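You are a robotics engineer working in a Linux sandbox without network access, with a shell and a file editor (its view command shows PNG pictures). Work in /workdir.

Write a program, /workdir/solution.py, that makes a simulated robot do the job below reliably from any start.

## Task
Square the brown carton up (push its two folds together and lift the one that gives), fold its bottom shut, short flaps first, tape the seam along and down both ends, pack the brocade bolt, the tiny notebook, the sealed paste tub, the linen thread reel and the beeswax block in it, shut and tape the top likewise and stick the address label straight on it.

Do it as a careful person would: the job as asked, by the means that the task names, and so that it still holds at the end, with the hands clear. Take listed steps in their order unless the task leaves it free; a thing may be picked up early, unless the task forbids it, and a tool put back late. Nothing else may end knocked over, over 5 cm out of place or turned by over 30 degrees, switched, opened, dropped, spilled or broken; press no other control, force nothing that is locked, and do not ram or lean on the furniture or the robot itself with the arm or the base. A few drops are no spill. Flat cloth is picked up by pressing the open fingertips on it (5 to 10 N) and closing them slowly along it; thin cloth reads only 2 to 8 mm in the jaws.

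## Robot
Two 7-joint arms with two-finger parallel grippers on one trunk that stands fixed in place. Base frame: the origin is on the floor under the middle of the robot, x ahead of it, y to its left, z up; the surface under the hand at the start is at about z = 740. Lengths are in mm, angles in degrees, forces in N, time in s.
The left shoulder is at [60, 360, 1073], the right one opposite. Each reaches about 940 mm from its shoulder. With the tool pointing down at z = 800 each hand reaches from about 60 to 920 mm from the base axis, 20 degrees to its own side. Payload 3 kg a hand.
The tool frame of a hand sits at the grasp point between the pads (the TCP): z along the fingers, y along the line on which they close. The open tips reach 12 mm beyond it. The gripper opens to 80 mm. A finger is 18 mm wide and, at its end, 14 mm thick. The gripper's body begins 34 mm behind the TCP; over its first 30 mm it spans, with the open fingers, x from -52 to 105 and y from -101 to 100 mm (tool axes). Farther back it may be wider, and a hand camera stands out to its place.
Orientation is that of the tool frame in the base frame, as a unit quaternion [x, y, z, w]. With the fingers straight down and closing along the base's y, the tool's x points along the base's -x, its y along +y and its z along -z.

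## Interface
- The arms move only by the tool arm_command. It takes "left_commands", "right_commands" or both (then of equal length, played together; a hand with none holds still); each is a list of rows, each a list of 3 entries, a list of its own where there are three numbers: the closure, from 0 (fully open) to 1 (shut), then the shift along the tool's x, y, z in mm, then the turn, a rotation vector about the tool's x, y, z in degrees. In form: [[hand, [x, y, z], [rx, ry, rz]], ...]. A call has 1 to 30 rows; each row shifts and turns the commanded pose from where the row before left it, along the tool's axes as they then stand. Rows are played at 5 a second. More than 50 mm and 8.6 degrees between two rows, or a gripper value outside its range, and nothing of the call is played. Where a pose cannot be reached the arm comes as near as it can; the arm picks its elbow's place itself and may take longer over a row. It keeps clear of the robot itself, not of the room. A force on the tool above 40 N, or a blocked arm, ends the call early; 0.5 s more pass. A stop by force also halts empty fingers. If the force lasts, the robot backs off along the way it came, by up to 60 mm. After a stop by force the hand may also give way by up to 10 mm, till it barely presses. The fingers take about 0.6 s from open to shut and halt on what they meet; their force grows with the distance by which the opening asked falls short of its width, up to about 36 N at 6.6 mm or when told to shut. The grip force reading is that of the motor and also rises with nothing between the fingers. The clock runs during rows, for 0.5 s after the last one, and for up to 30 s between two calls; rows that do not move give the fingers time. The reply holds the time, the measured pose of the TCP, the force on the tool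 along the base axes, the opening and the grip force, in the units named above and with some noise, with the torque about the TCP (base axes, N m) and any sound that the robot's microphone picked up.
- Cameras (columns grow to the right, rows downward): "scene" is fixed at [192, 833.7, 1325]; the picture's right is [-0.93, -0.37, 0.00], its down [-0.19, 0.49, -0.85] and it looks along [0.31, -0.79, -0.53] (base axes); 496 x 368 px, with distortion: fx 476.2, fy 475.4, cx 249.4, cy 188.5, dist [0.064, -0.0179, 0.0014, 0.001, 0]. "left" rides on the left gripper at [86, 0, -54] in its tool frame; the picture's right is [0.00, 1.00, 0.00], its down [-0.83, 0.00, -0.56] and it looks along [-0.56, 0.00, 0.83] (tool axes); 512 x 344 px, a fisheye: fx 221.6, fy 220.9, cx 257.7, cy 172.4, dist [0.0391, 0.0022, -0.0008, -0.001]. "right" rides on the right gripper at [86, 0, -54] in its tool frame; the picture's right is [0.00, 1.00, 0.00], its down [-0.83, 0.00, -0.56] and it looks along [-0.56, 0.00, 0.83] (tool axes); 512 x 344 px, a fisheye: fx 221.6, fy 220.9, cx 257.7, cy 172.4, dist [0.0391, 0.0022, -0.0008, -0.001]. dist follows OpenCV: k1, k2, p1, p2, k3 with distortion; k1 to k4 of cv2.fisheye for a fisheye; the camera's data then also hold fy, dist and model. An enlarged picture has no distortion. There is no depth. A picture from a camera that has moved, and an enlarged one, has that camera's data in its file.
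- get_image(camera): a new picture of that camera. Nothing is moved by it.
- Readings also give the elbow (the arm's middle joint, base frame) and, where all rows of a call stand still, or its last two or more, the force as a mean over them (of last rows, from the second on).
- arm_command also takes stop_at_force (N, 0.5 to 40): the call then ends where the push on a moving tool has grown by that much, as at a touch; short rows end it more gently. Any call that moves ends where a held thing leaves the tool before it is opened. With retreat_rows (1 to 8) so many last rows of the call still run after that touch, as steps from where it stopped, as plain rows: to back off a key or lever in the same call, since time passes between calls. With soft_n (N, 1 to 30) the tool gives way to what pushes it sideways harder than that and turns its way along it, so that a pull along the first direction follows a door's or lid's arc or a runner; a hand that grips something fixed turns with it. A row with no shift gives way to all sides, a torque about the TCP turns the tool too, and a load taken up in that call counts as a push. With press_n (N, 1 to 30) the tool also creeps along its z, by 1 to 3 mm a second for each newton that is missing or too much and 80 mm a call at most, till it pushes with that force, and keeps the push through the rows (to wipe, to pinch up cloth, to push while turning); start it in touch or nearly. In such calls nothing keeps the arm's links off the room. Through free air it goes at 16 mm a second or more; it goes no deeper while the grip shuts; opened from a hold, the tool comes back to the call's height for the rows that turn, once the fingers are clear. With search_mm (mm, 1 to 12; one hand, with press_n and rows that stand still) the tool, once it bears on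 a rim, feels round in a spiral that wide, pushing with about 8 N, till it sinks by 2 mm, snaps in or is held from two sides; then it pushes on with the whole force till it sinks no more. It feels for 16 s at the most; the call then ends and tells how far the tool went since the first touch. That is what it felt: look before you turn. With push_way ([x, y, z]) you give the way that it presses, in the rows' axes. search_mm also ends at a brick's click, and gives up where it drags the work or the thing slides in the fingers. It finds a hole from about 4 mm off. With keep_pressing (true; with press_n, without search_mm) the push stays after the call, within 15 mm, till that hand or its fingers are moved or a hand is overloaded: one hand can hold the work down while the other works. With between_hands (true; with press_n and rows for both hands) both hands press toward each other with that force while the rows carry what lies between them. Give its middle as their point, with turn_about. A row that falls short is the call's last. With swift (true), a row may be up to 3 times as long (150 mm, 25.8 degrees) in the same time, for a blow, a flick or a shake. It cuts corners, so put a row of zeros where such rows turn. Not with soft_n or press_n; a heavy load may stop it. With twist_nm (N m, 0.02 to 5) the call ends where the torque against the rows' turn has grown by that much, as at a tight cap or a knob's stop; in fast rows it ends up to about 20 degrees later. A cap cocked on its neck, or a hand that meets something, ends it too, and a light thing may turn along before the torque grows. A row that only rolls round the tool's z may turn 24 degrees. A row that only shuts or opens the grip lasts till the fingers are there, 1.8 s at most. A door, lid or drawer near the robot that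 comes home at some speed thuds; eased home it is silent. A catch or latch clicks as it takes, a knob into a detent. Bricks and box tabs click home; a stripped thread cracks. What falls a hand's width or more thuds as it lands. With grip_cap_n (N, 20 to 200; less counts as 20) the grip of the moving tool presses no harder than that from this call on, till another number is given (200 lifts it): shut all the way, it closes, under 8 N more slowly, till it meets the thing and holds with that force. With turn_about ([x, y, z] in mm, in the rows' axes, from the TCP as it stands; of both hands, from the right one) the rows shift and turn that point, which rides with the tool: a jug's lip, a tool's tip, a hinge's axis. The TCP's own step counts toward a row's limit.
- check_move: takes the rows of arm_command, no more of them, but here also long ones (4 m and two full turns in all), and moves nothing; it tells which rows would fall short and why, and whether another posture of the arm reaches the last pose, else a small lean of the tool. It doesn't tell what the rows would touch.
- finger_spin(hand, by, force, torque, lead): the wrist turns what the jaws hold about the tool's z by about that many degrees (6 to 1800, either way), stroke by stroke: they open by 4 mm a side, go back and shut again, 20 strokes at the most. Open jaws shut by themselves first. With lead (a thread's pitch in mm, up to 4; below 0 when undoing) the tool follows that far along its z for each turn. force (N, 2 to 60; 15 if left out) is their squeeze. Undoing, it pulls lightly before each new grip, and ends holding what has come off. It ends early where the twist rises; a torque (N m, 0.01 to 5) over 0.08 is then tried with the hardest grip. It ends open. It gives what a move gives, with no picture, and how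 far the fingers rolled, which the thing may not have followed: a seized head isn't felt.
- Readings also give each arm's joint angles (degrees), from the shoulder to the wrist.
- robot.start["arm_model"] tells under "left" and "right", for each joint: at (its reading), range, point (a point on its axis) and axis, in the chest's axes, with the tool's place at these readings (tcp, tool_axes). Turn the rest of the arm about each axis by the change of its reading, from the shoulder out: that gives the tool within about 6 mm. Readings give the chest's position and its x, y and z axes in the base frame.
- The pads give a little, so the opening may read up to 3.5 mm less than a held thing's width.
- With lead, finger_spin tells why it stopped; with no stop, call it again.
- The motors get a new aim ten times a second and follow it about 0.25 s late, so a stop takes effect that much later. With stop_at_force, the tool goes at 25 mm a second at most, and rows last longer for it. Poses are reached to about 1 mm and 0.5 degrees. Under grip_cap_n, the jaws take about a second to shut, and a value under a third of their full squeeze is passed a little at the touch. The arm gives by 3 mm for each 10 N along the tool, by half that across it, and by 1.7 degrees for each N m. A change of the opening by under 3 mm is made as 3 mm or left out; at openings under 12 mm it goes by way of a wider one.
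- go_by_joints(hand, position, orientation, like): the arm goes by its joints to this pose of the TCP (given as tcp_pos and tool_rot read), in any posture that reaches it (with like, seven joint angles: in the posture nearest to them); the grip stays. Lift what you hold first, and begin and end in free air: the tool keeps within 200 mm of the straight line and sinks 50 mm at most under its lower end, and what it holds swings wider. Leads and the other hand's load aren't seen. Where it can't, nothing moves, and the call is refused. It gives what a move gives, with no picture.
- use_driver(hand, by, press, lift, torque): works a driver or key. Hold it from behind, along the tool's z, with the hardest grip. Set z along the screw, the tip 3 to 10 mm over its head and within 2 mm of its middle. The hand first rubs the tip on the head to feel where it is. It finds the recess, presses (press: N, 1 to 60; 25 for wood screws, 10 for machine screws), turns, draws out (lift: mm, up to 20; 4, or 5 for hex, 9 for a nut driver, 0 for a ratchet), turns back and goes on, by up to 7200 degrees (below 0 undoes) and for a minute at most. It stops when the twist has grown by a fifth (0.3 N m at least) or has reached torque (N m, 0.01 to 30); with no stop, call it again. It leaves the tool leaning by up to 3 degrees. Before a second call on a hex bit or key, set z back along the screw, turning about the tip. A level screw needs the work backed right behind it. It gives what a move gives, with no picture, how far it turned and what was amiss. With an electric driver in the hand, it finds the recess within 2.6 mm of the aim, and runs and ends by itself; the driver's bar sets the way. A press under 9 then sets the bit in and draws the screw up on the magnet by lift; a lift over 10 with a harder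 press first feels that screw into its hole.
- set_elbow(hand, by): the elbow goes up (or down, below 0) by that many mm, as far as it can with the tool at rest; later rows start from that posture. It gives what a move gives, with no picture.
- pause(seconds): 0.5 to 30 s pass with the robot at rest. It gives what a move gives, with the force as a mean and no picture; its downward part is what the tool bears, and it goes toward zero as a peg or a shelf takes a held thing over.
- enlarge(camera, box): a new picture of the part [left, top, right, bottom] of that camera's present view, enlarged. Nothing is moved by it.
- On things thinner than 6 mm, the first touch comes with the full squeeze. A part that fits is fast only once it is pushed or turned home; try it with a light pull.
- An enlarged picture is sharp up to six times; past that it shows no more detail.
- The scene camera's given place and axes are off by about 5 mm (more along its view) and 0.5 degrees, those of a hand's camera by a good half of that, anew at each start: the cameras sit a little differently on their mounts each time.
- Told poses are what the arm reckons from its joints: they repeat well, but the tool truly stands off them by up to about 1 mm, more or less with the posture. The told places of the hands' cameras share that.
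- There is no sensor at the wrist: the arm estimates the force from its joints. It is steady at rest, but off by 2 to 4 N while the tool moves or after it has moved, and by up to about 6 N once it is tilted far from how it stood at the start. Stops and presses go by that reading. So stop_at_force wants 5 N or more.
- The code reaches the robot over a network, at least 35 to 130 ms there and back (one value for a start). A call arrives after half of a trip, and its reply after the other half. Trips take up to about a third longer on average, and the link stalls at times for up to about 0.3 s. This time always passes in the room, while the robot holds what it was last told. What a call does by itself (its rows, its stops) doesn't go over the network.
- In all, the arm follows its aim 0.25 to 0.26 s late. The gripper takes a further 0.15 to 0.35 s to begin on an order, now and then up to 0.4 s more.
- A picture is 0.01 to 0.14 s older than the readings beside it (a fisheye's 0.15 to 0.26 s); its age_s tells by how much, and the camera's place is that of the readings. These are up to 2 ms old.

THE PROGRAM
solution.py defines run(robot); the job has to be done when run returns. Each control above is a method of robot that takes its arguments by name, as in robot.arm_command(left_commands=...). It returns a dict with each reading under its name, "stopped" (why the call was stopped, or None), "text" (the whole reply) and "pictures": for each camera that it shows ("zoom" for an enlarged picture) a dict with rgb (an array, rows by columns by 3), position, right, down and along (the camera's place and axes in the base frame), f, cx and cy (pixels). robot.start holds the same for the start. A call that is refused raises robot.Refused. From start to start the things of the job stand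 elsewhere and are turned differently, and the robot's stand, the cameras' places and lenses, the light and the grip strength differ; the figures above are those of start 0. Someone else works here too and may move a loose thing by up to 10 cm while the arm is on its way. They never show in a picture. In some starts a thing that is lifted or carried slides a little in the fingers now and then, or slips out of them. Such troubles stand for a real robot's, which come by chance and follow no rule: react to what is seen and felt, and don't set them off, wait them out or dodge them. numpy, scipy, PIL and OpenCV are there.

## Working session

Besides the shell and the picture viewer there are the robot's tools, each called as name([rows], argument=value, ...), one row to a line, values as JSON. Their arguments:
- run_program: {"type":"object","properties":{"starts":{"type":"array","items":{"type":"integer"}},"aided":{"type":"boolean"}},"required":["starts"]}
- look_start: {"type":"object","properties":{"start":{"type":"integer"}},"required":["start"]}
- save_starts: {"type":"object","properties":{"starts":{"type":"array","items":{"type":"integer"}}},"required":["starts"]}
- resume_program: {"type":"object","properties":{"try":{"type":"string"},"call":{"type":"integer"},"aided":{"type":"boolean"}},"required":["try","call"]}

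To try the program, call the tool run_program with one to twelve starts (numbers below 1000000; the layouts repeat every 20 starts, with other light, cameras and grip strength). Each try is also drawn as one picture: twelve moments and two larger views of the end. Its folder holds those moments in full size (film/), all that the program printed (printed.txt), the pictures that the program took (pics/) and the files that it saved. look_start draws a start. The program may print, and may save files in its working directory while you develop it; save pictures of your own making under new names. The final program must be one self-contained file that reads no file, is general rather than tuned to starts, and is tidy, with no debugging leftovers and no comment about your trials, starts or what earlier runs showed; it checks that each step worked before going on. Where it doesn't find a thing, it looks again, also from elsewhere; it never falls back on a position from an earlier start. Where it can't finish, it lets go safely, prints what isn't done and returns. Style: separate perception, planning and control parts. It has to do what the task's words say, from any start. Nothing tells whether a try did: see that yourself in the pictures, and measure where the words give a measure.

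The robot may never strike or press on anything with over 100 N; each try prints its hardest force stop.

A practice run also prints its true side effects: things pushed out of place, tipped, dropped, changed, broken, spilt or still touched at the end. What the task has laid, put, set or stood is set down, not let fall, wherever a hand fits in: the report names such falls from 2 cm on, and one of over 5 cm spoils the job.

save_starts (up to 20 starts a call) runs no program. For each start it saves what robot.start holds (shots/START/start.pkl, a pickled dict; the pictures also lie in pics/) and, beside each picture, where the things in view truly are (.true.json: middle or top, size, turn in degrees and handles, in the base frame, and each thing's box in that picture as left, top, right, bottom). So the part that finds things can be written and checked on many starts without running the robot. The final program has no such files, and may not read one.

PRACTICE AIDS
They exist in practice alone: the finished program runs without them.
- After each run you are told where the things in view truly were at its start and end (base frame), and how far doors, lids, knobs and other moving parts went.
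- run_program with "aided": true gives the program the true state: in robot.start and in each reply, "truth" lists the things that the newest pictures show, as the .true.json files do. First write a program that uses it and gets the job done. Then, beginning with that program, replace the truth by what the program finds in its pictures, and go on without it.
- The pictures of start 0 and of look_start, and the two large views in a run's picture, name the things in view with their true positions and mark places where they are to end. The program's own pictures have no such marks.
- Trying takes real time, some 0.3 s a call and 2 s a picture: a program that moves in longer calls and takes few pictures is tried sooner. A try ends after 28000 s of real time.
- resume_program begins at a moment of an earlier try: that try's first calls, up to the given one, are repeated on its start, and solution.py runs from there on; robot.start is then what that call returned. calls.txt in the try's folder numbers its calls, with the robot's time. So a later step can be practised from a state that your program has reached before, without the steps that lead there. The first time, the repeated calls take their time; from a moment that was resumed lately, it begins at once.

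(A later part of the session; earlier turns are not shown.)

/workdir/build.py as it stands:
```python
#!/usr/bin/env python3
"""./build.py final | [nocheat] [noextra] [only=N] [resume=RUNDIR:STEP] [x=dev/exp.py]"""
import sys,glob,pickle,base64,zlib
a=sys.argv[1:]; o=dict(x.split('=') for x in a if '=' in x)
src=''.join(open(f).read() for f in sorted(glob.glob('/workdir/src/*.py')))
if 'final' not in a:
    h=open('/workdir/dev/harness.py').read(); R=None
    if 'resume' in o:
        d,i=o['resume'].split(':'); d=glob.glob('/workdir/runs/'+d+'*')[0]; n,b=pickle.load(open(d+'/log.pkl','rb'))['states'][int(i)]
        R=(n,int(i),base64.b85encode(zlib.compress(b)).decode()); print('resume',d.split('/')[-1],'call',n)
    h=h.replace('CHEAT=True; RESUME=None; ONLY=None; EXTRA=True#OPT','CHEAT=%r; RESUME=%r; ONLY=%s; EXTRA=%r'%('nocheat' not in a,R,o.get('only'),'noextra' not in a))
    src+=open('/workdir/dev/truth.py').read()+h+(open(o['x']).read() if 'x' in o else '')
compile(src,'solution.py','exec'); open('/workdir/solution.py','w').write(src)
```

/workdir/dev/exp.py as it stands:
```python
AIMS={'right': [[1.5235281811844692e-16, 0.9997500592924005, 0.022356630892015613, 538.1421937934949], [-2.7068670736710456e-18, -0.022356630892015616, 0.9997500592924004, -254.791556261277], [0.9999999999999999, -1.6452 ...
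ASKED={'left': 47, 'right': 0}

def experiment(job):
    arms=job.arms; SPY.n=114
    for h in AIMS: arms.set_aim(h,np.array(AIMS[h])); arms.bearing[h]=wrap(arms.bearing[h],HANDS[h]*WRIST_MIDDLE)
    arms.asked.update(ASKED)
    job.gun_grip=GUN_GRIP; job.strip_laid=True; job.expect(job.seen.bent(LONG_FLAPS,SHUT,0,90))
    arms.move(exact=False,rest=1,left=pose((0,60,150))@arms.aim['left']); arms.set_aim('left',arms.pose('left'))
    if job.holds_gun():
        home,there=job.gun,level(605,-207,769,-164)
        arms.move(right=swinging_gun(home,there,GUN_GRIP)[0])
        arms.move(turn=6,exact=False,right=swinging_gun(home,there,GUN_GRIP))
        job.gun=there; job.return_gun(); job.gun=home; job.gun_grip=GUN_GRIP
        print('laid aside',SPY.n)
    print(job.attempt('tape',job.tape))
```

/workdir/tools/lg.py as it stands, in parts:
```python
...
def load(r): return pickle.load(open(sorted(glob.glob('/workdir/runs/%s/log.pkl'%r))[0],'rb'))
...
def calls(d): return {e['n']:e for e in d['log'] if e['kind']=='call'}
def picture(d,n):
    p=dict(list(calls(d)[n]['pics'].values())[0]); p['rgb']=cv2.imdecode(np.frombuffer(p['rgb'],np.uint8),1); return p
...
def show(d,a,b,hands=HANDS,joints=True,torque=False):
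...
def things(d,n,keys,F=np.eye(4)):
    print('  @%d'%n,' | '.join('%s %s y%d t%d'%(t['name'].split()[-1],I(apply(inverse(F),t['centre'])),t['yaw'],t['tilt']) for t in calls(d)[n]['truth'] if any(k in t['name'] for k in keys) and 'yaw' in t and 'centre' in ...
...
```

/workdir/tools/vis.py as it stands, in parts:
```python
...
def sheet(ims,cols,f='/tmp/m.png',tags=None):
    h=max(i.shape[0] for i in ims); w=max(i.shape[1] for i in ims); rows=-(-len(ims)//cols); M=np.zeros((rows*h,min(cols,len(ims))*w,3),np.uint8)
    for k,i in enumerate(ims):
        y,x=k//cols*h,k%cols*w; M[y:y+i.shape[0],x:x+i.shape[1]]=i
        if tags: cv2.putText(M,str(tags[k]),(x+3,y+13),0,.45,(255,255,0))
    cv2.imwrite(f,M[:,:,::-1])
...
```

run_program(starts=[410,411,412,413,414,415,416,417,418,419], aided=true)

```text
start 410: the program ran to its end; ended at 818 s after 308 calls; force stops 1, the hardest at 40 N; side effects: brocade bolt was let fall 3 cm into its place; picture: runs/087_start410/film.png
truly, at the start (base frame, mm): brown carton middle [434.0, 43.0, 742.0], turned -70.0 degrees; brocade bolt middle [418.0, 359.0, 758.0], turned 80.0 degrees; brown carton inside top [392.0, 28.0, 818.0], turned -70.0 degrees; tiny notebook middle [394.0, 461.0, 755.0], turned 74.0 degrees; sealed paste tub middle [497.0, 439.0, 765.0], turned 78.0 degrees; linen thread reel middle [601.0, 422.0, 765.0], turned 78.0 degrees; beeswax block middle [556.0, 335.0, 756.0], turned 86.0 degrees; address label middle [499.0, -523.0, 821.0], turned -75.0 degrees; goods board middle [491.0, 389.0, 743.0], turned 78.0 degrees; brown carton back bottom flap middle [401.0, -128.0, 751.0], turned to 0.0 degrees (shut 90.0, open 0.0); brown carton back wall middle [485.0, -98.0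, 751.0], turned to 178.0 degrees (shut 90.0, open 0.0); brown carton front bottom flap middle [351.0, 13.0, 742.0], turned to 0.0 degrees (shut 90.0, open 0.0); brown carton left bottom flap middle [342.0, 47.0, 748.0], turned to 0.0 degrees (shut 90.0, open 0.0); brown carton right bottom flap middle [416.0, -160.0, 744.0], turned to -0.0 degrees (shut 90.0, open 0.0); brown carton left wall middle [422.0, 76.0, 748.0], turned to 2.0 degrees (shut 90.0, open 0.0); brown carton right wall middle [496.0, -132.0, 744.0], turned to 2.0 degrees (shut 90.0, open 0.0)
truly, at the end (base frame, mm): brown carton middle [452.0, -23.0, 792.0], turned -175.0 degrees; address label middle [447.0, 15.0, 845.0], turned -86.0 degrees; brown carton front top flap middle [449.0, 15.0, 843.0], turned to 90.4 degrees (shut 90.0, open 0.0); brown carton back top flap middle [436.0, 91.0, 843.0], turned to 90.4 degrees (shut 90.0, open 0.0); brown carton left top flap middle [516.0, 58.0, 838.0], turned to 92.1 degrees (shut 90.0, open 0.0); brown carton right top flap middle [369.0, 48.0, 836.0], turned to 94.7 degrees (shut 90.0, open 0.0); brown carton back wall middle [433.0, 129.0, 792.0], turned to 92.5 degrees (shut 90.0, open 0.0); brown carton right wall middle [331.0, 44.0, 792.0], turned to 87.5 degrees (shut 90.0, open 0.0); brown carton left wall middle [554.0, 62.0, 792.0], turned to 87.5 degrees (shut 90.0, open 0.0); goods board middle [491.0, 389.0, 743.0], turned 78.0 degrees
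truly, parts that move: brown carton back bottom flap turns from 90 (shut) to 0 (open) degrees: 0 at the start, 0 to 90.4 on the way, 90 at the end; brown carton back wall turns from 90 (shut) to 0 (open) degrees: 178 at the start, 47.9 to 178 on the way, 92.5 at the end; brown carton front bottom flap turns from 90 (shut) to 0 (open) degrees: 0 at the start, 0 to 90.4 on the way, 90 at the end; brown carton left bottom flap turns from 90 (shut) to 0 (open) degrees: 0 at the start, 0 to 157.8 on the way, 89.7 at the end; brown carton right bottom flap turns from 90 (shut) to 0 (open) degrees: -0 at the start, -0 to 154.5 on the way, 89.7 at the end; brown carton left wall turns from 90 (shut) to 0 (open) degrees: 2 at the start, 2 to 96.1 on the way, 87.5 at the end; brown carton right wall turns from 90 (shut) to 0 (open) degrees: 2 at the start, 2 to 132.1 on the way, 87.5 at the end; brown carton left top flap turns from 90 (shut) to 0 (open) degrees: 0 at the start, 0 to 155.5 on the way, 92.1 at the end
  #76 carton off [ 0  1  0 -1  1 13  1 11] 0.90
  #82 carton off [-1  2  0  1  0 13  0 11] 0.83
Trouble while trying to tape its bottom: the fingers met something beside the gun
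   (call 87)
  #92 carton off [ 0  1  0 -1 -1 13  1 11] 0.89
  #98 carton off [-1  1  0  1  0 13  0 11] 0.79
  #139 carton off [ 1  1  0  0 -1 13  0 11] 0.88
  #148 carton off [ 0  1  0  0 -1  0  0 13] 0.83
  #245 handle [ 0.   1.  -0.3  0.  -2.9 -0. ]
  #291 label slip [ 1.7 -2.4 -1.5]
all steps done
clock 817 real 1080

start 411: the program ran to its end; ended at 774 s after 290 calls; force stops 0; side effects: brocade bolt was let fall 3 cm into its place; picture: runs/087_start411/film.png
truly, at the start (base frame, mm): brown carton middle [588.0, 204.0, 742.0], turned -86.0 degrees; brocade bolt middle [718.0, 521.0, 758.0], turned -95.0 degrees; brown carton inside top [543.0, 201.0, 818.0], turned -86.0 degrees; tiny notebook middle [751.0, 421.0, 755.0], turned -101.0 degrees; sealed paste tub middle [647.0, 435.0, 765.0], turned -97.0 degrees; linen thread reel middle [542.0, 443.0, 765.0], turned -97.0 degrees; beeswax block middle [579.0, 534.0, 756.0], turned -89.0 degrees; address label middle [661.0, -356.0, 821.0], turned -90.0 degrees; brown carton right bottom flap middle [515.0, 14.0, 744.0], turned to -0.0 degrees (shut 90.0, open 0.0); brown carton back bottom flap middle [509.0, 48.0, 751.0], turned to 0.0 degrees (shut 90.0, open 0.0); brown carton back wall middle [597.0, 54.0, 751.0], turned to 178.0 degrees (shut 90.0, open 0.0); brown carton left bottom flap middle [501.0, 233.0, 748.0], turned to 0.0 degrees (shut 90.0, open 0.0); brown carton left wall middle [586.0, 239.0, 748.0], turned to 2.0 degrees (shut 90.0, open 0.0); brown carton front bottom flap middle [499.0, 198.0, 742.0], turned to 0.0 degrees (shut 90.0, open 0.0); goods board middle [648.0, 485.0, 743.0], turned -97.0 degrees; brown carton back top flap middle [686.0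, 60.0, 751.0], turned to 0.0 degrees (shut 90.0, open 0.0)
truly, at the end (base frame, mm): brown carton middle [535.0, 28.0, 792.0], turned 179.0 degrees; address label middle [533.0, 65.0, 845.0], turned -90.0 degrees; brown carton back top flap middle [530.0, 144.0, 843.0], turned to 90.3 degrees (shut 90.0, open 0.0); brown carton front top flap middle [535.0, 66.0, 843.0], turned to 90.4 degrees (shut 90.0, open 0.0); brown carton right top flap middle [459.0, 107.0, 837.0], turned to 92.8 degrees (shut 90.0, open 0.0); brown carton left top flap middle [606.0, 103.0, 836.0], turned to 94.2 degrees (shut 90.0, open 0.0); brown carton back wall middle [530.0, 182.0, 792.0], turned to 92.5 degrees (shut 90.0, open 0.0); brown carton left wall middle [644.0, 104.0, 792.0], turned to 87.5 degrees (shut 90.0, open 0.0); brown carton right wall middle [421.0, 106.0, 792.0], turned to 87.5 degrees (shut 90.0, open 0.0); brown carton back bottom flap middle [530.0, 144.0, 742.0], turned to 90.0 degrees (shut 90.0, open 0.0)
truly, parts that move: brown carton right bottom flap turns from 90 (shut) to 0 (open) degrees: -0 at the start, -0 to 162.1 on the way, 89.7 at the end; brown carton back bottom flap turns from 90 (shut) to 0 (open) degrees: 0 at the start, 0 to 90.5 on the way, 90 at the end; brown carton back wall turns from 90 (shut) to 0 (open) degrees: 178 at the start, 48.5 to 178 on the way, 92.5 at the end; brown carton left bottom flap turns from 90 (shut) to 0 (open) degrees: 0 at the start, 0 to 149 on the way, 89.7 at the end; brown carton left wall turns from 90 (shut) to 0 (open) degrees: 2 at the start, 2 to 98.2 on the way, 87.5 at the end; brown carton front bottom flap turns from 90 (shut) to 0 (open) degrees: 0 at the start, -0.1 to 90.4 on the way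, 90 at the end; brown carton back top flap turns from 90 (shut) to 0 (open) degrees: 0 at the start, -150.1 to 90.4 on the way, 90.3 at the end; brown carton front top flap turns from 90 (shut) to 0 (open) degrees: 0 at the start, -151.5 to 90.4 on the way, 90.4 at the end
  #74 carton off [-1  0  0  1  0  9  0 13] 0.90
  #116 carton off [ 0  0  1  0  1  9  0 12] 0.77
  #125 carton off [ 0  0  0  0  2  0  1 12] 0.89
  #273 label slip [ 1.5  0.9 -2.3]
all steps done
clock 773 real 1012

start 412: the program ran to its end; ended at 800 s after 303 calls; force stops 0; side effects: brocade bolt was let fall 3 cm into its place; picture: runs/087_start412/film.png
truly, at the start (base frame, mm): brown carton middle [484.0, 31.0, 742.0], turned -99.0 degrees; brocade bolt middle [643.0, 298.0, 758.0], turned -169.0 degrees; brown carton inside top [440.0, 38.0, 818.0], turned -99.0 degrees; tiny notebook middle [556.0, 239.0, 755.0], turned -175.0 degrees; sealed paste tub middle [540.0, 343.0, 765.0], turned -171.0 degrees; linen thread reel middle [520.0, 446.0, 765.0], turned -171.0 degrees; beeswax block middle [617.0, 435.0, 756.0], turned -163.0 degrees; address label middle [465.0, -479.0, 821.0], turned -96.0 degrees; goods board middle [589.0, 355.0, 743.0], turned -171.0 degrees; brown carton back top flap middle [548.0, -131.0, 751.0], turned to 0.0 degrees (shut 90.0, open 0.0); brown carton back wall middle [460.0, -117.0, 751.0], turned to 178.0 degrees (shut 90.0, open 0.0); brown carton back bottom flap middle [373.0, -103.0, 751.0], turned to 0.0 degrees (shut 90.0, open 0.0); brown carton right bottom flap middle [371.0, -138.0, 744.0], turned to -0.0 degrees (shut 90.0, open 0.0); brown carton front top flap middle [572.0, 17.0, 742.0], turned to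 0.0 degrees (shut 90.0, open 0.0); red tape gun middle [490.0, -327.0, 775.0], turned -6.0 degrees; brown carton left top flap middle [573.0, 52.0, 748.0], turned to 0.0 degrees (shut 90.0, open 0.0)
truly, at the end (base frame, mm): brown carton middle [452.0, -25.0, 792.0], turned -176.0 degrees; address label middle [446.0, 14.0, 845.0], turned -87.0 degrees; brown carton front top flap middle [450.0, 13.0, 843.0], turned to 90.4 degrees (shut 90.0, open 0.0); brown carton back top flap middle [438.0, 90.0, 843.0], turned to 90.4 degrees (shut 90.0, open 0.0); brown carton right top flap middle [370.0, 48.0, 836.0], turned to 94.6 degrees (shut 90.0, open 0.0); brown carton left top flap middle [518.0, 56.0, 837.0], turned to 93.5 degrees (shut 90.0, open 0.0); brown carton back wall middle [435.0, 128.0, 792.0], turned to 92.5 degrees (shut 90.0, open 0.0); brown carton right wall middle [332.0, 44.0, 792.0], turned to 87.5 degrees (shut 90.0, open 0.0); brown carton left wall middle [555.0, 60.0, 792.0], turned to 87.5 degrees (shut 90.0, open 0.0); goods board middle [589.0, 355.0, 743.0], turned -171.0 degrees
truly, parts that move: brown carton back top flap turns from 90 (shut) to 0 (open) degrees: 0 at the start, -152.3 to 90.5 on the way, 90.4 at the end; brown carton back wall turns from 90 (shut) to 0 (open) degrees: 178 at the start, 48 to 178 on the way, 92.5 at the end; brown carton back bottom flap turns from 90 (shut) to 0 (open) degrees: 0 at the start, 0 to 90.5 on the way, 90 at the end; brown carton right bottom flap turns from 90 (shut) to 0 (open) degrees: -0 at the start, -0 to 161.3 on the way, 89.7 at the end; brown carton front top flap turns from 90 (shut) to 0 (open) degrees: 0 at the start, -152 to 90.4 on the way, 90.4 at the end; brown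 carton left top flap turns from 90 (shut) to 0 (open) degrees: 0 at the start, 0 to 157.5 on the way, 93.5 at the end; brown carton front bottom flap turns from 90 (shut) to 0 (open) degrees: 0 at the start, 0 to 90.4 on the way, 90 at the end; brown carton left wall turns from 90 (shut) to 0 (open) degrees: 2 at the start, 2 to 98 on the way, 87.5 at the end
  #77 carton off [ 0  0  0  0  1  7  1 14] 0.93
  #83 carton off [-1 -1 -1  2  0  7  0 12] 0.70
  #124 carton off [ 0  0  1 -1  0  7 -1 12] 0.90
  #133 carton off [ 0 -1  0  0 -1  0 -1 13] 0.86
Trouble while trying to pack the beeswax block: stopped in row 14 (left hand): the held thing left the tool; the commanded pose is now the measured one
   (call 196)
  #286 label slip [ 2.2 -2.2 -2.3]
all steps done
clock 799 real 1050

start 413: the program ran to its end; ended at 832 s after 315 calls; force stops 0; side effects: brocade bolt was let fall 3 cm into its place; picture: runs/087_start413/film.png
truly, at the start (base frame, mm): brown carton middle [538.0, 124.0, 742.0], turned -106.0 degrees; brocade bolt middle [594.0, 387.0, 758.0], turned 179.0 degrees; brown carton inside top [495.0, 136.0, 818.0], turned -106.0 degrees; tiny notebook middle [497.0, 347.0, 755.0], turned 173.0 degrees; sealed paste tub middle [502.0, 452.0, 765.0], turned 177.0 degrees; linen thread reel middle [503.0, 557.0, 765.0], turned 177.0 degrees; beeswax block middle [596.0, 527.0, 756.0], turned -175.0 degrees; address label middle [548.0, -415.0, 821.0], turned -92.0 degrees; brown carton back wall middle [497.0, -20.0, 751.0], turned to 178.0 degrees (shut 90.0, open 0.0); brown carton back bottom flap middle [411.0, 5.0, 751.0], turned to 0.0 degrees (shut 90.0, open 0.0); brown carton back top flap middle [582.0, -44.0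, 751.0], turned to 0.0 degrees (shut 90.0, open 0.0); brown carton front bottom flap middle [453.0, 149.0, 742.0], turned to 0.0 degrees (shut 90.0, open 0.0); brown carton left wall middle [548.0, 158.0, 748.0], turned to 2.0 degrees (shut 90.0, open 0.0); brown carton left bottom flap middle [466.0, 181.0, 748.0], turned to 0.0 degrees (shut 90.0, open 0.0); brown carton front top flap middle [623.0, 100.0, 742.0], turned to 0.0 degrees (shut 90.0, open 0.0); brown carton left top flap middle [629.0, 134.0, 748.0], turned to 0.0 degrees (shut 90.0, open 0.0)
truly, at the end (base frame, mm): brown carton middle [453.0, 5.0, 792.0], turned -175.0 degrees; address label middle [446.0, 43.0, 845.0], turned -85.0 degrees; brown carton front top flap middle [450.0, 43.0, 843.0], turned to 90.4 degrees (shut 90.0, open 0.0); brown carton right top flap middle [370.0, 77.0, 838.0], turned to 92.4 degrees (shut 90.0, open 0.0); brown carton back top flap middle [437.0, 120.0, 843.0], turned to 90.3 degrees (shut 90.0, open 0.0); brown carton left top flap middle [517.0, 86.0, 837.0], turned to 93.3 degrees (shut 90.0, open 0.0); brown carton back wall middle [434.0, 158.0, 792.0], turned to 92.5 degrees (shut 90.0, open 0.0); brown carton right wall middle [332.0, 72.0, 792.0], turned to 87.5 degrees (shut 90.0, open 0.0); brown carton left wall middle [555.0, 91.0, 792.0], turned to 87.5 degrees (shut 90.0, open 0.0); carton leaflet middle [836.0, 96.0, 873.0], turned -101.0 degrees
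truly, parts that move: brown carton back wall turns from 90 (shut) to 0 (open) degrees: 178 at the start, 48.2 to 178 on the way, 92.5 at the end; brown carton back bottom flap turns from 90 (shut) to 0 (open) degrees: 0 at the start, 0 to 90.6 on the way, 90 at the end; brown carton back top flap turns from 90 (shut) to 0 (open) degrees: 0 at the start, -151.6 to 90.4 on the way, 90.3 at the end; brown carton front bottom flap turns from 90 (shut) to 0 (open) degrees: 0 at the start, 0 to 90.5 on the way, 90 at the end; brown carton left wall turns from 90 (shut) to 0 (open) degrees: 2 at the start, 2 to 131.8 on the way, 87.5 at the end; brown carton left bottom flap turns from 90 (shut) to 0 (open) degrees: 0 at the start, 0 to 149.6 on the way, 89.7 at the end; brown carton front top flap turns from 90 (shut) to 0 (open) degrees: 0 at the start, -151.3 to 90.4 on the way, 90.4 at the end; brown carton left top flap turns from 90 (shut) to 0 (open) degrees: 0 at the start, 0 to 157.3 on the way, 93.3 at the end
Trouble while trying to pack the beeswax block: stopped in row 7 (left hand): the held thing left the tool; the commanded pose is now the measured one
   (call 195)
Trouble while trying to pack the beeswax block: stopped in row 7 (left hand): the held thing left the tool; the commanded pose is now the measured one
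   (call 205)
  #297 label slip [ 1.1 -0.9 -2.3]
all steps done
clock 832 real 1069

start 414: the program ran to its end; ended at 796 s after 295 calls; force stops 0; side effects: brocade bolt was let fall 3 cm into its place; picture: runs/087_start414/film.png
truly, at the start (base frame, mm): brocade bolt middle [586.0, 439.0, 758.0], turned -9.0 degrees; brown carton inside top [575.0, 60.0, 818.0], turned -122.0 degrees; tiny notebook middle [688.0, 465.0, 755.0], turned -15.0 degrees; sealed paste tub middle [667.0, 362.0, 765.0], turned -11.0 degrees; linen thread reel middle [651.0, 258.0, 765.0], turned -11.0 degrees; beeswax block middle [563.0, 301.0, 756.0], turned -3.0 degrees; address label middle [632.0, -477.0, 821.0], turned -87.0 degrees; goods board middle [617.0, 367.0, 743.0], turned -11.0 degrees; brown carton back bottom flap middle [457.0, -43.0, 751.0], turned to 0.0 degrees (shut 90.0, open 0.0); brown carton back wall middle [532.0, -91.0, 751.0], turned to 178.0 degrees (shut 90.0, open 0.0); brown carton right bottom flap middle [441.0, -75.0, 744.0], turned to -0.0 degrees (shut 90.0, open 0.0); brown carton right wall middle [513.0, -121.0, 744.0], turned to 2.0 degrees (shut 90.0, open 0.0); brown carton back top flap middle [607.0, -138.0, 751.0], turned to 0.0 degrees (shut 90.0, open 0.0); brown carton right top flap middle [585.0, -166.0, 744.0], turned to -0.0 degrees (shut 90.0, open 0.0); brown carton front bottom flap middle [537.0, 83.0, 742.0], turned to 0.0 degrees (shut 90.0, open 0.0); brown carton left bottom flap middle [559.0, 111.0, 748.0], turned to 0.0 degrees (shut 90.0, open 0.0)
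truly, at the end (base frame, mm): brown carton middle [528.0, -77.0, 792.0], turned 180.0 degrees; address label middle [524.0, -39.0, 845.0], turned -91.0 degrees; brown carton front top flap middle [528.0, -39.0, 843.0], turned to 90.3 degrees (shut 90.0, open 0.0); brown carton back top flap middle [522.0, 38.0, 843.0], turned to 90.4 degrees (shut 90.0, open 0.0); brown carton right top flap middle [451.0, 2.0, 837.0], turned to 93.0 degrees (shut 90.0, open 0.0); brown carton left top flap middle [599.0, -2.0, 837.0], turned to 93.0 degrees (shut 90.0, open 0.0); brown carton back wall middle [522.0, 77.0, 792.0], turned to 92.5 degrees (shut 90.0, open 0.0); brown carton right wall middle [413.0, 0.0, 792.0], turned to 87.5 degrees (shut 90.0, open 0.0); brown carton left wall middle [637.0, 0.0, 792.0], turned to 87.5 degrees (shut 90.0, open 0.0); brown carton front bottom flap middle [528.0, -39.0, 742.0], turned to 90.0 degrees (shut 90.0, open 0.0)
truly, parts that move: brown carton back bottom flap turns from 90 (shut) to 0 (open) degrees: 0 at the start, 0 to 90.4 on the way, 90 at the end; brown carton back wall turns from 90 (shut) to 0 (open) degrees: 178 at the start, 48.5 to 178 on the way, 92.5 at the end; brown carton right bottom flap turns from 90 (shut) to 0 (open) degrees: -0 at the start, -0 to 150 on the way, 89.7 at the end; brown carton right wall turns from 90 (shut) to 0 (open) degrees: 2 at the start, 2 to 131.5 on the way, 87.5 at the end; brown carton back top flap turns from 90 (shut) to 0 (open) degrees: 0 at the start, -150.2 to 90.4 on the way, 90.4 at the end; brown carton right top flap turns from 90 (shut) to 0 (open) degrees: -0 at the start, -0 to 156.4 on the way, 93 at the end; brown carton front bottom flap turns from 90 (shut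) to 0 (open) degrees: 0 at the start, -0.2 to 90.3 on the way, 90 at the end; brown carton left bottom flap turns from 90 (shut) to 0 (open) degrees: 0 at the start, 0 to 162.1 on the way, 89.7 at the end
  #76 carton off [ 0  1  0  0  0 16  1  9] 0.95
  #82 carton off [-1  0  0  1  0 15  0  9] 0.83
  #124 carton off [ 0  1  1  0 -1 15  0  9] 0.81
  #278 label slip [ 2.3  0.3 -2.3]
all steps done
clock 794 real 1039

start 415: the program ran to its end; ended at 801 s after 299 calls; force stops 0; side effects: brocade bolt was let fall 2 cm into its place; picture: runs/087_start415/film.png
truly, at the start (base frame, mm): brown carton middle [541.0, 63.0, 742.0], turned -100.0 degrees; brocade bolt middle [517.0, 339.0, 758.0], turned 98.0 degrees; brown carton inside top [497.0, 71.0, 818.0], turned -100.0 degrees; tiny notebook middle [463.0, 429.0, 755.0], turned 92.0 degrees; sealed paste tub middle [568.0, 440.0, 765.0], turned 96.0 degrees; linen thread reel middle [672.0, 455.0, 765.0], turned 96.0 degrees; beeswax block middle [656.0, 358.0, 756.0], turned 104.0 degrees; address label middle [580.0, -456.0, 821.0], turned -99.0 degrees; brown carton back wall middle [514.0, -85.0, 751.0], turned to 178.0 degrees (shut 90.0, open 0.0); brown carton back bottom flap middle [427.0, -69.0, 751.0], turned to 0.0 degrees (shut 90.0, open 0.0); brown carton right bottom flap middle [424.0, -104.0, 744.0], turned to -0.0 degrees (shut 90.0, open 0.0); goods board middle [578.0, 390.0, 743.0], turned 96.0 degrees; brown carton back top flap middle [602.0, -101.0, 751.0], turned to 0.0 degrees (shut 90.0, open 0.0); brown carton front bottom flap middle [454.0, 79.0, 742.0], turned to 0.0 degrees (shut 90.0, open 0.0); brown carton left wall middle [547.0, 97.0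, 748.0], turned to 2.0 degrees (shut 90.0, open 0.0); brown carton left bottom flap middle [464.0, 112.0, 748.0], turned to 0.0 degrees (shut 90.0, open 0.0)
truly, at the end (base frame, mm): brown carton middle [504.0, -35.0, 792.0], turned -178.0 degrees; address label middle [499.0, 4.0, 845.0], turned -88.0 degrees; brown carton front top flap middle [503.0, 3.0, 843.0], turned to 90.4 degrees (shut 90.0, open 0.0); brown carton back top flap middle [494.0, 80.0, 843.0], turned to 90.4 degrees (shut 90.0, open 0.0); brown carton right top flap middle [424.0, 41.0, 837.0], turned to 93.5 degrees (shut 90.0, open 0.0); brown carton left top flap middle [572.0, 43.0, 837.0], turned to 93.7 degrees (shut 90.0, open 0.0); brown carton back wall middle [493.0, 119.0, 792.0], turned to 92.5 degrees (shut 90.0, open 0.0); brown carton right wall middle [386.0, 38.0, 792.0], turned to 87.5 degrees (shut 90.0, open 0.0); brown carton left wall middle [610.0, 46.0, 792.0], turned to 87.5 degrees (shut 90.0, open 0.0); brown carton back bottom flap middle [494.0, 80.0, 742.0], turned to 90.0 degrees (shut 90.0, open 0.0); goods board middle [578.0, 390.0, 743.0], turned 96.0 degrees
truly, parts that move: brown carton back wall turns from 90 (shut) to 0 (open) degrees: 178 at the start, 48.1 to 178 on the way, 92.5 at the end; brown carton back bottom flap turns from 90 (shut) to 0 (open) degrees: 0 at the start, 0 to 90.4 on the way, 90 at the end; brown carton right bottom flap turns from 90 (shut) to 0 (open) degrees: -0 at the start, -0 to 157.2 on the way, 89.7 at the end; brown carton back top flap turns from 90 (shut) to 0 (open) degrees: 0 at the start, -151.3 to 90.4 on the way, 90.4 at the end; brown carton front bottom flap turns from 90 (shut) to 0 (open) degrees: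 0 at the start, 0 to 90.3 on the way, 90 at the end; brown carton left wall turns from 90 (shut) to 0 (open) degrees: 2 at the start, 2 to 97.3 on the way, 87.5 at the end; brown carton left bottom flap turns from 90 (shut) to 0 (open) degrees: 0 at the start, 0 to 153.6 on the way, 89.7 at the end; brown carton right wall turns from 90 (shut) to 0 (open) degrees: 2 at the start, 2 to 131.9 on the way, 87.5 at the end
  #76 carton off [ 0  0  0  0  1 11  1 12] 0.86
  #82 carton off [-1  1  0  1  0 11  0 12] 0.92
  #124 carton off [ 0  0  1  0  0 11  0 12] 0.85
  #133 carton off [ 0  0  0  0  0  0  1 13] 0.88
  #282 label slip [ 0.7 -0.9 -2.2]
all steps done
clock 799 real 1040

start 416: the program ran to its end; ended at 786 s after 295 calls; force stops 0; side effects: brocade bolt was let fall 3 cm into its place; picture: runs/087_start416/film.png
truly, at the start (base frame, mm): brown carton middle [620.0, 75.0, 742.0], turned -71.0 degrees; brocade bolt middle [675.0, 309.0, 758.0], turned 97.0 degrees; brown carton inside top [577.0, 60.0, 818.0], turned -71.0 degrees; tiny notebook middle [622.0, 400.0, 755.0], turned 91.0 degrees; sealed paste tub middle [727.0, 408.0, 765.0], turned 95.0 degrees; linen thread reel middle [831.0, 422.0, 765.0], turned 95.0 degrees; beeswax block middle [814.0, 325.0, 756.0], turned 103.0 degrees; address label middle [630.0, -451.0, 821.0], turned -77.0 degrees; brown carton back wall middle [668.0, -67.0, 751.0], turned to 178.0 degrees (shut 90.0, open 0.0); brown carton back bottom flap middle [584.0, -96.0, 751.0], turned to 0.0 degrees (shut 90.0, open 0.0); goods board middle [736.0, 359.0, 743.0], turned 95.0 degrees; brown carton right bottom flap middle [600.0, -128.0, 744.0], turned to -0.0 degrees (shut 90.0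, open 0.0); red tape gun middle [605.0, -299.0, 775.0], turned 13.0 degrees; brown carton back top flap middle [752.0, -38.0, 751.0], turned to 0.0 degrees (shut 90.0, open 0.0); brown carton front bottom flap middle [536.0, 46.0, 742.0], turned to 0.0 degrees (shut 90.0, open 0.0); brown carton left top flap middle [688.0, 135.0, 748.0], turned to 0.0 degrees (shut 90.0, open 0.0)
truly, at the end (base frame, mm): brown carton middle [522.0, 2.0, 792.0], turned -180.0 degrees; address label middle [519.0, 41.0, 845.0], turned -90.0 degrees; brown carton front top flap middle [522.0, 40.0, 843.0], turned to 90.4 degrees (shut 90.0, open 0.0); brown carton back top flap middle [515.0, 117.0, 843.0], turned to 90.4 degrees (shut 90.0, open 0.0); brown carton left top flap middle [592.0, 77.0, 838.0], turned to 92.1 degrees (shut 90.0, open 0.0); brown carton right top flap middle [445.0, 80.0, 836.0], turned to 94.3 degrees (shut 90.0, open 0.0); brown carton back wall middle [515.0, 155.0, 792.0], turned to 92.5 degrees (shut 90.0, open 0.0); brown carton right wall middle [407.0, 78.0, 792.0], turned to 87.5 degrees (shut 90.0, open 0.0); brown carton left wall middle [630.0, 79.0, 792.0], turned to 87.5 degrees (shut 90.0, open 0.0); goods board middle [736.0, 359.0, 743.0], turned 95.0 degrees
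truly, parts that move: brown carton back wall turns from 90 (shut) to 0 (open) degrees: 178 at the start, 47.7 to 178 on the way, 92.5 at the end; brown carton back bottom flap turns from 90 (shut) to 0 (open) degrees: 0 at the start, 0 to 90.4 on the way, 90 at the end; brown carton right bottom flap turns from 90 (shut) to 0 (open) degrees: -0 at the start, -0 to 153.3 on the way, 89.7 at the end; brown carton back top flap turns from 90 (shut) to 0 (open) degrees: 0 at the start, -149.9 to 90.4 on the way, 90.4 at the end; brown carton front bottom flap turns from 90 (shut) to 0 (open) degrees: 0 at the start, 0 to 90.4 on the way, 90 at the end; brown carton left top flap turns from 90 (shut) to 0 (open) degrees: 0 at the start, 0 to 155.8 on the way, 92.1 at the end; brown carton left wall turns from 90 (shut) to 0 (open) degrees: 2 at the start, 2 to 97.5 on the way, 87.5 at the end; brown carton left bottom flap turns from 90 (shut) to 0 (open) degrees: 0 at the start, 0 to 156.6 on the way, 89.7 at the end
  #76 carton off [ 0  1  0  0  2 14  1 11] 0.92
  #82 carton off [ 0  0  0  0  0 14  0 11] 0.66
  #124 carton off [ 0  0  1  0  0 14  0 11] 0.88
  #133 carton off [ 0  0  0  0  0  0  1 12] 0.92
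  #278 label slip [ 2.  -1.4 -1.5]
all steps done
clock 785 real 1031

start 417: the program ran to its end; ended at 768 s after 297 calls; force stops 0; side effects: brocade bolt was let fall 3 cm into its place; picture: runs/087_start417/film.png
truly, at the start (base frame, mm): brown carton middle [500.0, 23.0, 742.0], turned -74.0 degrees; brocade bolt middle [589.0, 264.0, 758.0], turned 92.0 degrees; brown carton inside top [457.0, 11.0, 818.0], turned -74.0 degrees; tiny notebook middle [544.0, 359.0, 755.0], turned 86.0 degrees; sealed paste tub middle [649.0, 359.0, 765.0], turned 90.0 degrees; linen thread reel middle [754.0, 364.0, 765.0], turned 90.0 degrees; beeswax block middle [729.0, 269.0, 756.0], turned 98.0 degrees; address label middle [575.0, -508.0, 821.0], turned -78.0 degrees; brown carton back top flap middle [627.0, -96.0, 751.0], turned to 0.0 degrees (shut 90.0, open 0.0); brown carton back wall middle [541.0, -121.0, 751.0], turned to 178.0 degrees (shut 90.0, open 0.0); red tape gun middle [554.0, -356.0, 775.0], turned 12.0 degrees; goods board middle [654.0, 309.0, 743.0], turned 90.0 degrees; brown carton back bottom flap middle [456.0, -146.0, 751.0], turned to 0.0 degrees (shut 90.0, open 0.0); carton leaflet middle [915.0, -76.0, 873.0], turned -94.0 degrees; brown carton front top flap middle [585.0, 48.0, 742.0], turned to 0.0 degrees (shut 90.0, open 0.0); brown carton left top flap middle [571.0, 80.0, 748.0], turned to 0.0 degrees (shut 90.0, open 0.0)
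truly, at the end (base frame, mm): brown carton middle [510.0, -82.0, 792.0], turned -178.0 degrees; address label middle [508.0, -43.0, 845.0], turned -88.0 degrees; brown carton front top flap middle [509.0, -43.0, 843.0], turned to 90.4 degrees (shut 90.0, open 0.0); brown carton back top flap middle [501.0, 34.0, 843.0], turned to 90.3 degrees (shut 90.0, open 0.0); brown carton right top flap middle [432.0, -5.0, 838.0], turned to 91.2 degrees (shut 90.0, open 0.0); brown carton left top flap middle [579.0, -4.0, 836.0], turned to 94.9 degrees (shut 90.0, open 0.0); brown carton back wall middle [500.0, 72.0, 792.0], turned to 92.5 degrees (shut 90.0, open 0.0); brown carton right wall middle [393.0, -8.0, 792.0], turned to 87.5 degrees (shut 90.0, open 0.0); brown carton left wall middle [617.0, -2.0, 792.0], turned to 87.5 degrees (shut 90.0, open 0.0); brown carton back bottom flap middle [501.0, 34.0, 742.0], turned to 90.0 degrees (shut 90.0, open 0.0); goods board middle [654.0, 309.0, 743.0], turned 90.0 degrees
truly, parts that move: brown carton back top flap turns from 90 (shut) to 0 (open) degrees: 0 at the start, -151.4 to 90.4 on the way, 90.3 at the end; brown carton back wall turns from 90 (shut) to 0 (open) degrees: 178 at the start, 48.2 to 178 on the way, 92.5 at the end; brown carton back bottom flap turns from 90 (shut) to 0 (open) degrees: 0 at the start, 0 to 90.5 on the way, 90 at the end; brown carton front top flap turns from 90 (shut) to 0 (open) degrees: 0 at the start, -150.9 to 90.4 on the way, 90.4 at the end; brown carton left top flap turns from 90 (shut) to 0 (open) degrees: 0 at the start, 0 to 159.9 on the way, 94.9 at the end; brown carton left wall turns from 90 (shut) to 0 (open) degrees: 2 at the start, 2 to 98 on the way, 87.5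 at the end; brown carton front bottom flap turns from 90 (shut) to 0 (open) degrees: 0 at the start, 0 to 90.5 on the way, 90 at the end; brown carton left bottom flap turns from 90 (shut) to 0 (open) degrees: 0 at the start, 0 to 148.7 on the way, 89.7 at the end
  #82 carton off [ 0  1  0  0  0  7  0 12] 0.88
  #132 carton off [-1  0  0  0 -1  0  0 12] 0.89
  #280 label slip [ 1.  -0.7 -2.3]
all steps done
clock 767 real 992

start 418: the program ran to its end; ended at 791 s after 290 calls; force stops 0; side effects: brocade bolt was let fall 2 cm into its place; picture: runs/087_start418/film.png
truly, at the start (base frame, mm): brown carton middle [538.0, 145.0, 742.0], turned -101.0 degrees; brocade bolt middle [566.0, 444.0, 758.0], turned 69.0 degrees; brown carton inside top [494.0, 154.0, 818.0], turned -101.0 degrees; tiny notebook middle [561.0, 549.0, 755.0], turned 63.0 degrees; sealed paste tub middle [658.0, 509.0, 765.0], turned 67.0 degrees; linen thread reel middle [757.0, 473.0, 765.0], turned 67.0 degrees; beeswax block middle [697.0, 395.0, 756.0], turned 75.0 degrees; address label middle [548.0, -410.0, 821.0], turned -90.0 degrees; brown carton back bottom flap middle [422.0, 15.0, 751.0], turned to 0.0 degrees (shut 90.0, open 0.0); brown carton right bottom flap middle [419.0, -20.0, 744.0], turned to -0.0 degrees (shut 90.0, open 0.0); brown carton back wall middle [509.0, -2.0, 751.0], turned to 178.0 degrees (shut 90.0, open 0.0); brown carton back top flap middle [596.0, -19.0, 751.0], turned to 0.0 degrees (shut 90.0, open 0.0); brown carton front bottom flap middle [451.0, 162.0, 742.0], turned to 0.0 degrees (shut 90.0, open 0.0); brown carton left bottom flap middle [461.0, 196.0, 748.0], turned to 0.0 degrees (shut 90.0, open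 0.0); red tape gun middle [560.0, -257.0, 775.0], turned 0.0 degrees; brown carton left wall middle [545.0, 180.0, 748.0], turned to 2.0 degrees (shut 90.0, open 0.0)
truly, at the end (base frame, mm): brown carton middle [487.0, 9.0, 792.0], turned -179.0 degrees; address label middle [484.0, 47.0, 845.0], turned -89.0 degrees; brown carton front top flap middle [487.0, 48.0, 843.0], turned to 90.4 degrees (shut 90.0, open 0.0); brown carton back top flap middle [479.0, 125.0, 843.0], turned to 90.4 degrees (shut 90.0, open 0.0); brown carton right top flap middle [409.0, 86.0, 837.0], turned to 93.0 degrees (shut 90.0, open 0.0); brown carton left top flap middle [557.0, 86.0, 837.0], turned to 93.1 degrees (shut 90.0, open 0.0); brown carton back wall middle [479.0, 163.0, 792.0], turned to 92.5 degrees (shut 90.0, open 0.0); brown carton right wall middle [371.0, 84.0, 792.0], turned to 87.5 degrees (shut 90.0, open 0.0); brown carton left wall middle [595.0, 88.0, 792.0], turned to 87.5 degrees (shut 90.0, open 0.0)
truly, parts that move: brown carton back bottom flap turns from 90 (shut) to 0 (open) degrees: 0 at the start, 0 to 90.5 on the way, 90 at the end; brown carton right bottom flap turns from 90 (shut) to 0 (open) degrees: -0 at the start, -0 to 162.7 on the way, 89.7 at the end; brown carton back wall turns from 90 (shut) to 0 (open) degrees: 178 at the start, 48.6 to 178 on the way, 92.5 at the end; brown carton back top flap turns from 90 (shut) to 0 (open) degrees: 0 at the start, -150.8 to 90.4 on the way, 90.4 at the end; brown carton front bottom flap turns from 90 (shut) to 0 (open) degrees: 0 at the start, 0 to 90.5 on the way, 90 at the end; brown carton left bottom flap turns from 90 (shut) to 0 (open) degrees: 0 at the start, 0 to 150.7 on the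 way, 89.7 at the end; brown carton left wall turns from 90 (shut) to 0 (open) degrees: 2 at the start, 2 to 98.2 on the way, 87.5 at the end; brown carton right wall turns from 90 (shut) to 0 (open) degrees: 2 at the start, 2 to 131.4 on the way, 87.5 at the end
  #73 carton off [-1  0  0  1  0  8  0 14] 0.93
  #114 carton off [ 0  0  1  0  0  8  0 13] 0.86
  #123 carton off [ 0  0  0  0  0  0  1 13] 0.89
  #181 follow beeswax block None
  #273 label slip [ 2.2  0.1 -2. ]
all steps done
clock 790 real 1038

start 419: the program ran to its end; ended at 778 s after 297 calls; force stops 0; side effects: brocade bolt was let fall 3 cm into its place; picture: runs/087_start419/film.png
truly, at the start (base frame, mm): brown carton middle [502.0, 87.0, 742.0], turned -100.0 degrees; brocade bolt middle [621.0, 436.0, 758.0], turned -103.0 degrees; brown carton inside top [458.0, 95.0, 818.0], turned -100.0 degrees; tiny notebook middle [639.0, 332.0, 755.0], turned -109.0 degrees; sealed paste tub middle [538.0, 360.0, 765.0], turned -105.0 degrees; linen thread reel middle [436.0, 383.0, 765.0], turned -105.0 degrees; beeswax block middle [485.0, 468.0, 756.0], turned -97.0 degrees; address label middle [500.0, -435.0, 821.0], turned -93.0 degrees; brown carton back bottom flap middle [388.0, -45.0, 751.0], turned to 0.0 degrees (shut 90.0, open 0.0); brown carton back wall middle [475.0, -61.0, 751.0], turned to 178.0 degrees (shut 90.0, open 0.0); brown carton right bottom flap middle [386.0, -80.0, 744.0], turned to -0.0 degrees (shut 90.0, open 0.0); brown carton right wall middle [469.0, -96.0, 744.0], turned to 2.0 degrees (shut 90.0, open 0.0); goods board middle [547.0, 410.0, 743.0], turned -105.0 degrees; brown carton back top flap middle [563.0, -76.0,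 751.0], turned to 0.0 degrees (shut 90.0, open 0.0); brown carton left bottom flap middle [424.0, 136.0, 748.0], turned to 0.0 degrees (shut 90.0, open 0.0); brown carton front bottom flap middle [414.0, 102.0, 742.0], turned to 0.0 degrees (shut 90.0, open 0.0)
truly, at the end (base frame, mm): brown carton middle [464.0, 23.0, 792.0], turned -177.0 degrees; address label middle [459.0, 62.0, 845.0], turned -87.0 degrees; brown carton front top flap middle [462.0, 61.0, 843.0], turned to 90.4 degrees (shut 90.0, open 0.0); brown carton back top flap middle [452.0, 138.0, 843.0], turned to 90.4 degrees (shut 90.0, open 0.0); brown carton right top flap middle [383.0, 98.0, 837.0], turned to 93.9 degrees (shut 90.0, open 0.0); brown carton left top flap middle [531.0, 102.0, 837.0], turned to 93.3 degrees (shut 90.0, open 0.0); brown carton back wall middle [450.0, 176.0, 792.0], turned to 92.5 degrees (shut 90.0, open 0.0); brown carton right wall middle [345.0, 95.0, 792.0], turned to 87.5 degrees (shut 90.0, open 0.0); brown carton left wall middle [569.0, 105.0, 792.0], turned to 87.5 degrees (shut 90.0, open 0.0); goods board middle [547.0, 410.0, 743.0], turned -105.0 degrees
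truly, parts that move: brown carton back bottom flap turns from 90 (shut) to 0 (open) degrees: 0 at the start, 0 to 90.5 on the way, 90 at the end; brown carton back wall turns from 90 (shut) to 0 (open) degrees: 178 at the start, 48.3 to 178 on the way, 92.5 at the end; brown carton right bottom flap turns from 90 (shut) to 0 (open) degrees: -0 at the start, -0 to 163.1 on the way, 89.7 at the end; brown carton right wall turns from 90 (shut) to 0 (open) degrees: 2 at the start, 2 to 131.7 on the way, 87.5 at the end; brown carton back top flap turns from 90 (shut) to 0 (open) degrees: 0 at the start, -151.9 to 90.4 on the way, 90.4 at the end; brown carton left bottom flap turns from 90 (shut) to 0 (open) degrees: 0 at the start, 0 to 149.6 on the way, 89.7 at the end; brown carton front bottom flap turns from 90 (shut) to 0 (open) degrees: 0 at the start, -0.1 to 90.4 on the way, 90 at the end; brown carton left wall turns from 90 (shut) to 0 (open) degrees: 2 at the start, 2 to 97.6 on the way, 87.5 at the end
  #76 carton off [-1  0  0  0  0  7  1 15] 0.93
  #82 carton off [-1  0  0  1  0  7  0 13] 0.83
  #124 carton off [ 0  0  1  0  0  7  0 12] 0.82
  #133 carton off [ 0  0  0  0  0  0  0 12] 0.86
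  #280 label slip [ 2.7 -0.4 -2.3]
all steps done
clock 777 real 1016
```

```bash
cd /workdir; python3 - <<'EOF'
exec(open('/workdir/tools/lg.py').read())
d=load('087_start410')
show(d,83,88,['right'],False)
for n in (82,84,86,91,92): things(d,n,['gun'])
ims=[picture(d,n)['rgb'] for n in (84,86,92)]
d=load('087_start413')
show(d,190,217,['left'],False)
c=calls(d)
ns=[n for n in range(190,217) if n in c and c[n]['name']=='get_image']
for n in ns: things(d,n,['wax'])
ns=[n for n in ns if 'left' in c[n]['pics']][:6]
sheet([cv2.resize(i,None,fx=.8,fy=.8) for i in ims+[picture(d,n)['rgb'] for n in ns]],3,tags=[84,86,92]+ns)
EOF
grep -h "left the tool\|slipped" runs/0[78]*/printed.txt | sed 's/Trouble while trying to //; s/: the held.*//' | sort | uniq -c
```

```text
#83 t240 |R 463 -405 1013 e(-1 0 0;0) F(-2 1 1) o44.0 
#85 t246 |R 444 -397 820 e(-1 0 0;0) F(-2 0 1) o44.0 
#87 t248 |R 445 -397 788 e(0 0 1;0) F(-2 1 1) o44.0 
    withdraw
#88 t252 |R 445 -398 1060 e(0 -1 0;0) F(-2 0 0) o44.0 
  @82 
  @84 
  @86 gun 470 -372 775 y15 t0
  @91 
  @92 
#190 t525 |L 595 526 796 e(0 0 -1;0) F(0 1 2) o75.4 
#192 t528 |L 596 528 762 e(0 0 0;0) F(0 1 3) o75.4 
#193 t530 |L 596 528 762 e(0 0 0;0) F(0 1 3) o49.6 
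#194 t532 |L 596 528 977 e(156 473 21;5) F(0 2 1) o41.6 heard: thud
#195 t533 |L 596 528 977 e(0 0 0;0) F(0 2 1) o25.6 
    withdraw
#196 t534 
#197 t536 |L 596 528 1060 e(0 0 0;0) F(0 0 0) o0.0 
#198 t540 |L 536 458 1010 e(0 0 0;0) F(0 1 2) o0.0 
#200 t548 |L 601 526 796 e(0 0 0;0) F(1 0 1) o76.2 
#202 t551 |L 602 529 762 e(0 0 0;0) F(1 0 2) o76.2 
#203 t554 |L 602 529 762 e(0 0 0;0) F(1 0 1) o49.6 
#204 t556 |L 602 528 970 e(162 474 14;3) F(0 1 2) o33.6 heard: thud
#205 t556 |L 602 528 970 e(0 0 0;0) F(0 1 1) o20.3 
    withdraw
#206 t558 
#207 t560 |L 602 528 1060 e(0 0 0;0) F(1 0 -2) o0.0 
#208 t564 |L 536 457 1010 e(0 -1 0;0) F(0 1 1) o0.0 
#210 t571 |L 603 525 796 e(0 0 -1;0) F(0 1 1) o76.4 
#212 t573 |L 604 527 763 e(-1 1 1;0) F(0 2 1) o76.4 
#213 t576 |L 604 527 762 e(-1 0 0;0) F(0 2 0) o49.6 
#214 t582 |L 439 55 955 e(-1 0 0;0) F(-1 0 2) o49.6 
#216 t585 |L 440 55 858 e(-1 0 0;0) F(1 0 2) o49.6 
#217 t587 |L 441 54 806 e(0 0 1;0) F(-1 0 3) o49.6 
  @191 block 596 527 756 y-175 t0
  @199 block 601 527 756 y-176 t0
  @201 block 601 527 756 y-176 t0
  @209 block 604 526 756 y-171 t0
  @211 block 604 526 756 y-171 t0
  @215 block 440 54 949 y-179 t0
      1 Trouble while withdrawing the right hand: stopped in row 3 (left hand)
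      1 pack the beeswax block: stopped in row 14 (left hand)
      2 pack the beeswax block: stopped in row 4 (left hand)
      1 pack the beeswax block: stopped in row 5 (left hand)
      3 pack the beeswax block: stopped in row 7 (left hand)
      1 pack the brocade bolt: stopped in row 4 (left hand)
      1 pack the brocade bolt: stopped in row 7 (left hand)
      1 pack the linen thread reel: stopped in row 16 (left hand)
      1 pack the sealed paste tub: stopped in row 9 (left hand)
      1 pack the tiny notebook: stopped in row 13 (left hand)
      1 stopped in row 3 (left hand)
      2 tape its bottom: stopped in row 11 (right hand)
      1 tape its bottom: stopped in row 7 (right hand)
      1 tape its top: stopped in row 7 (right hand)
```

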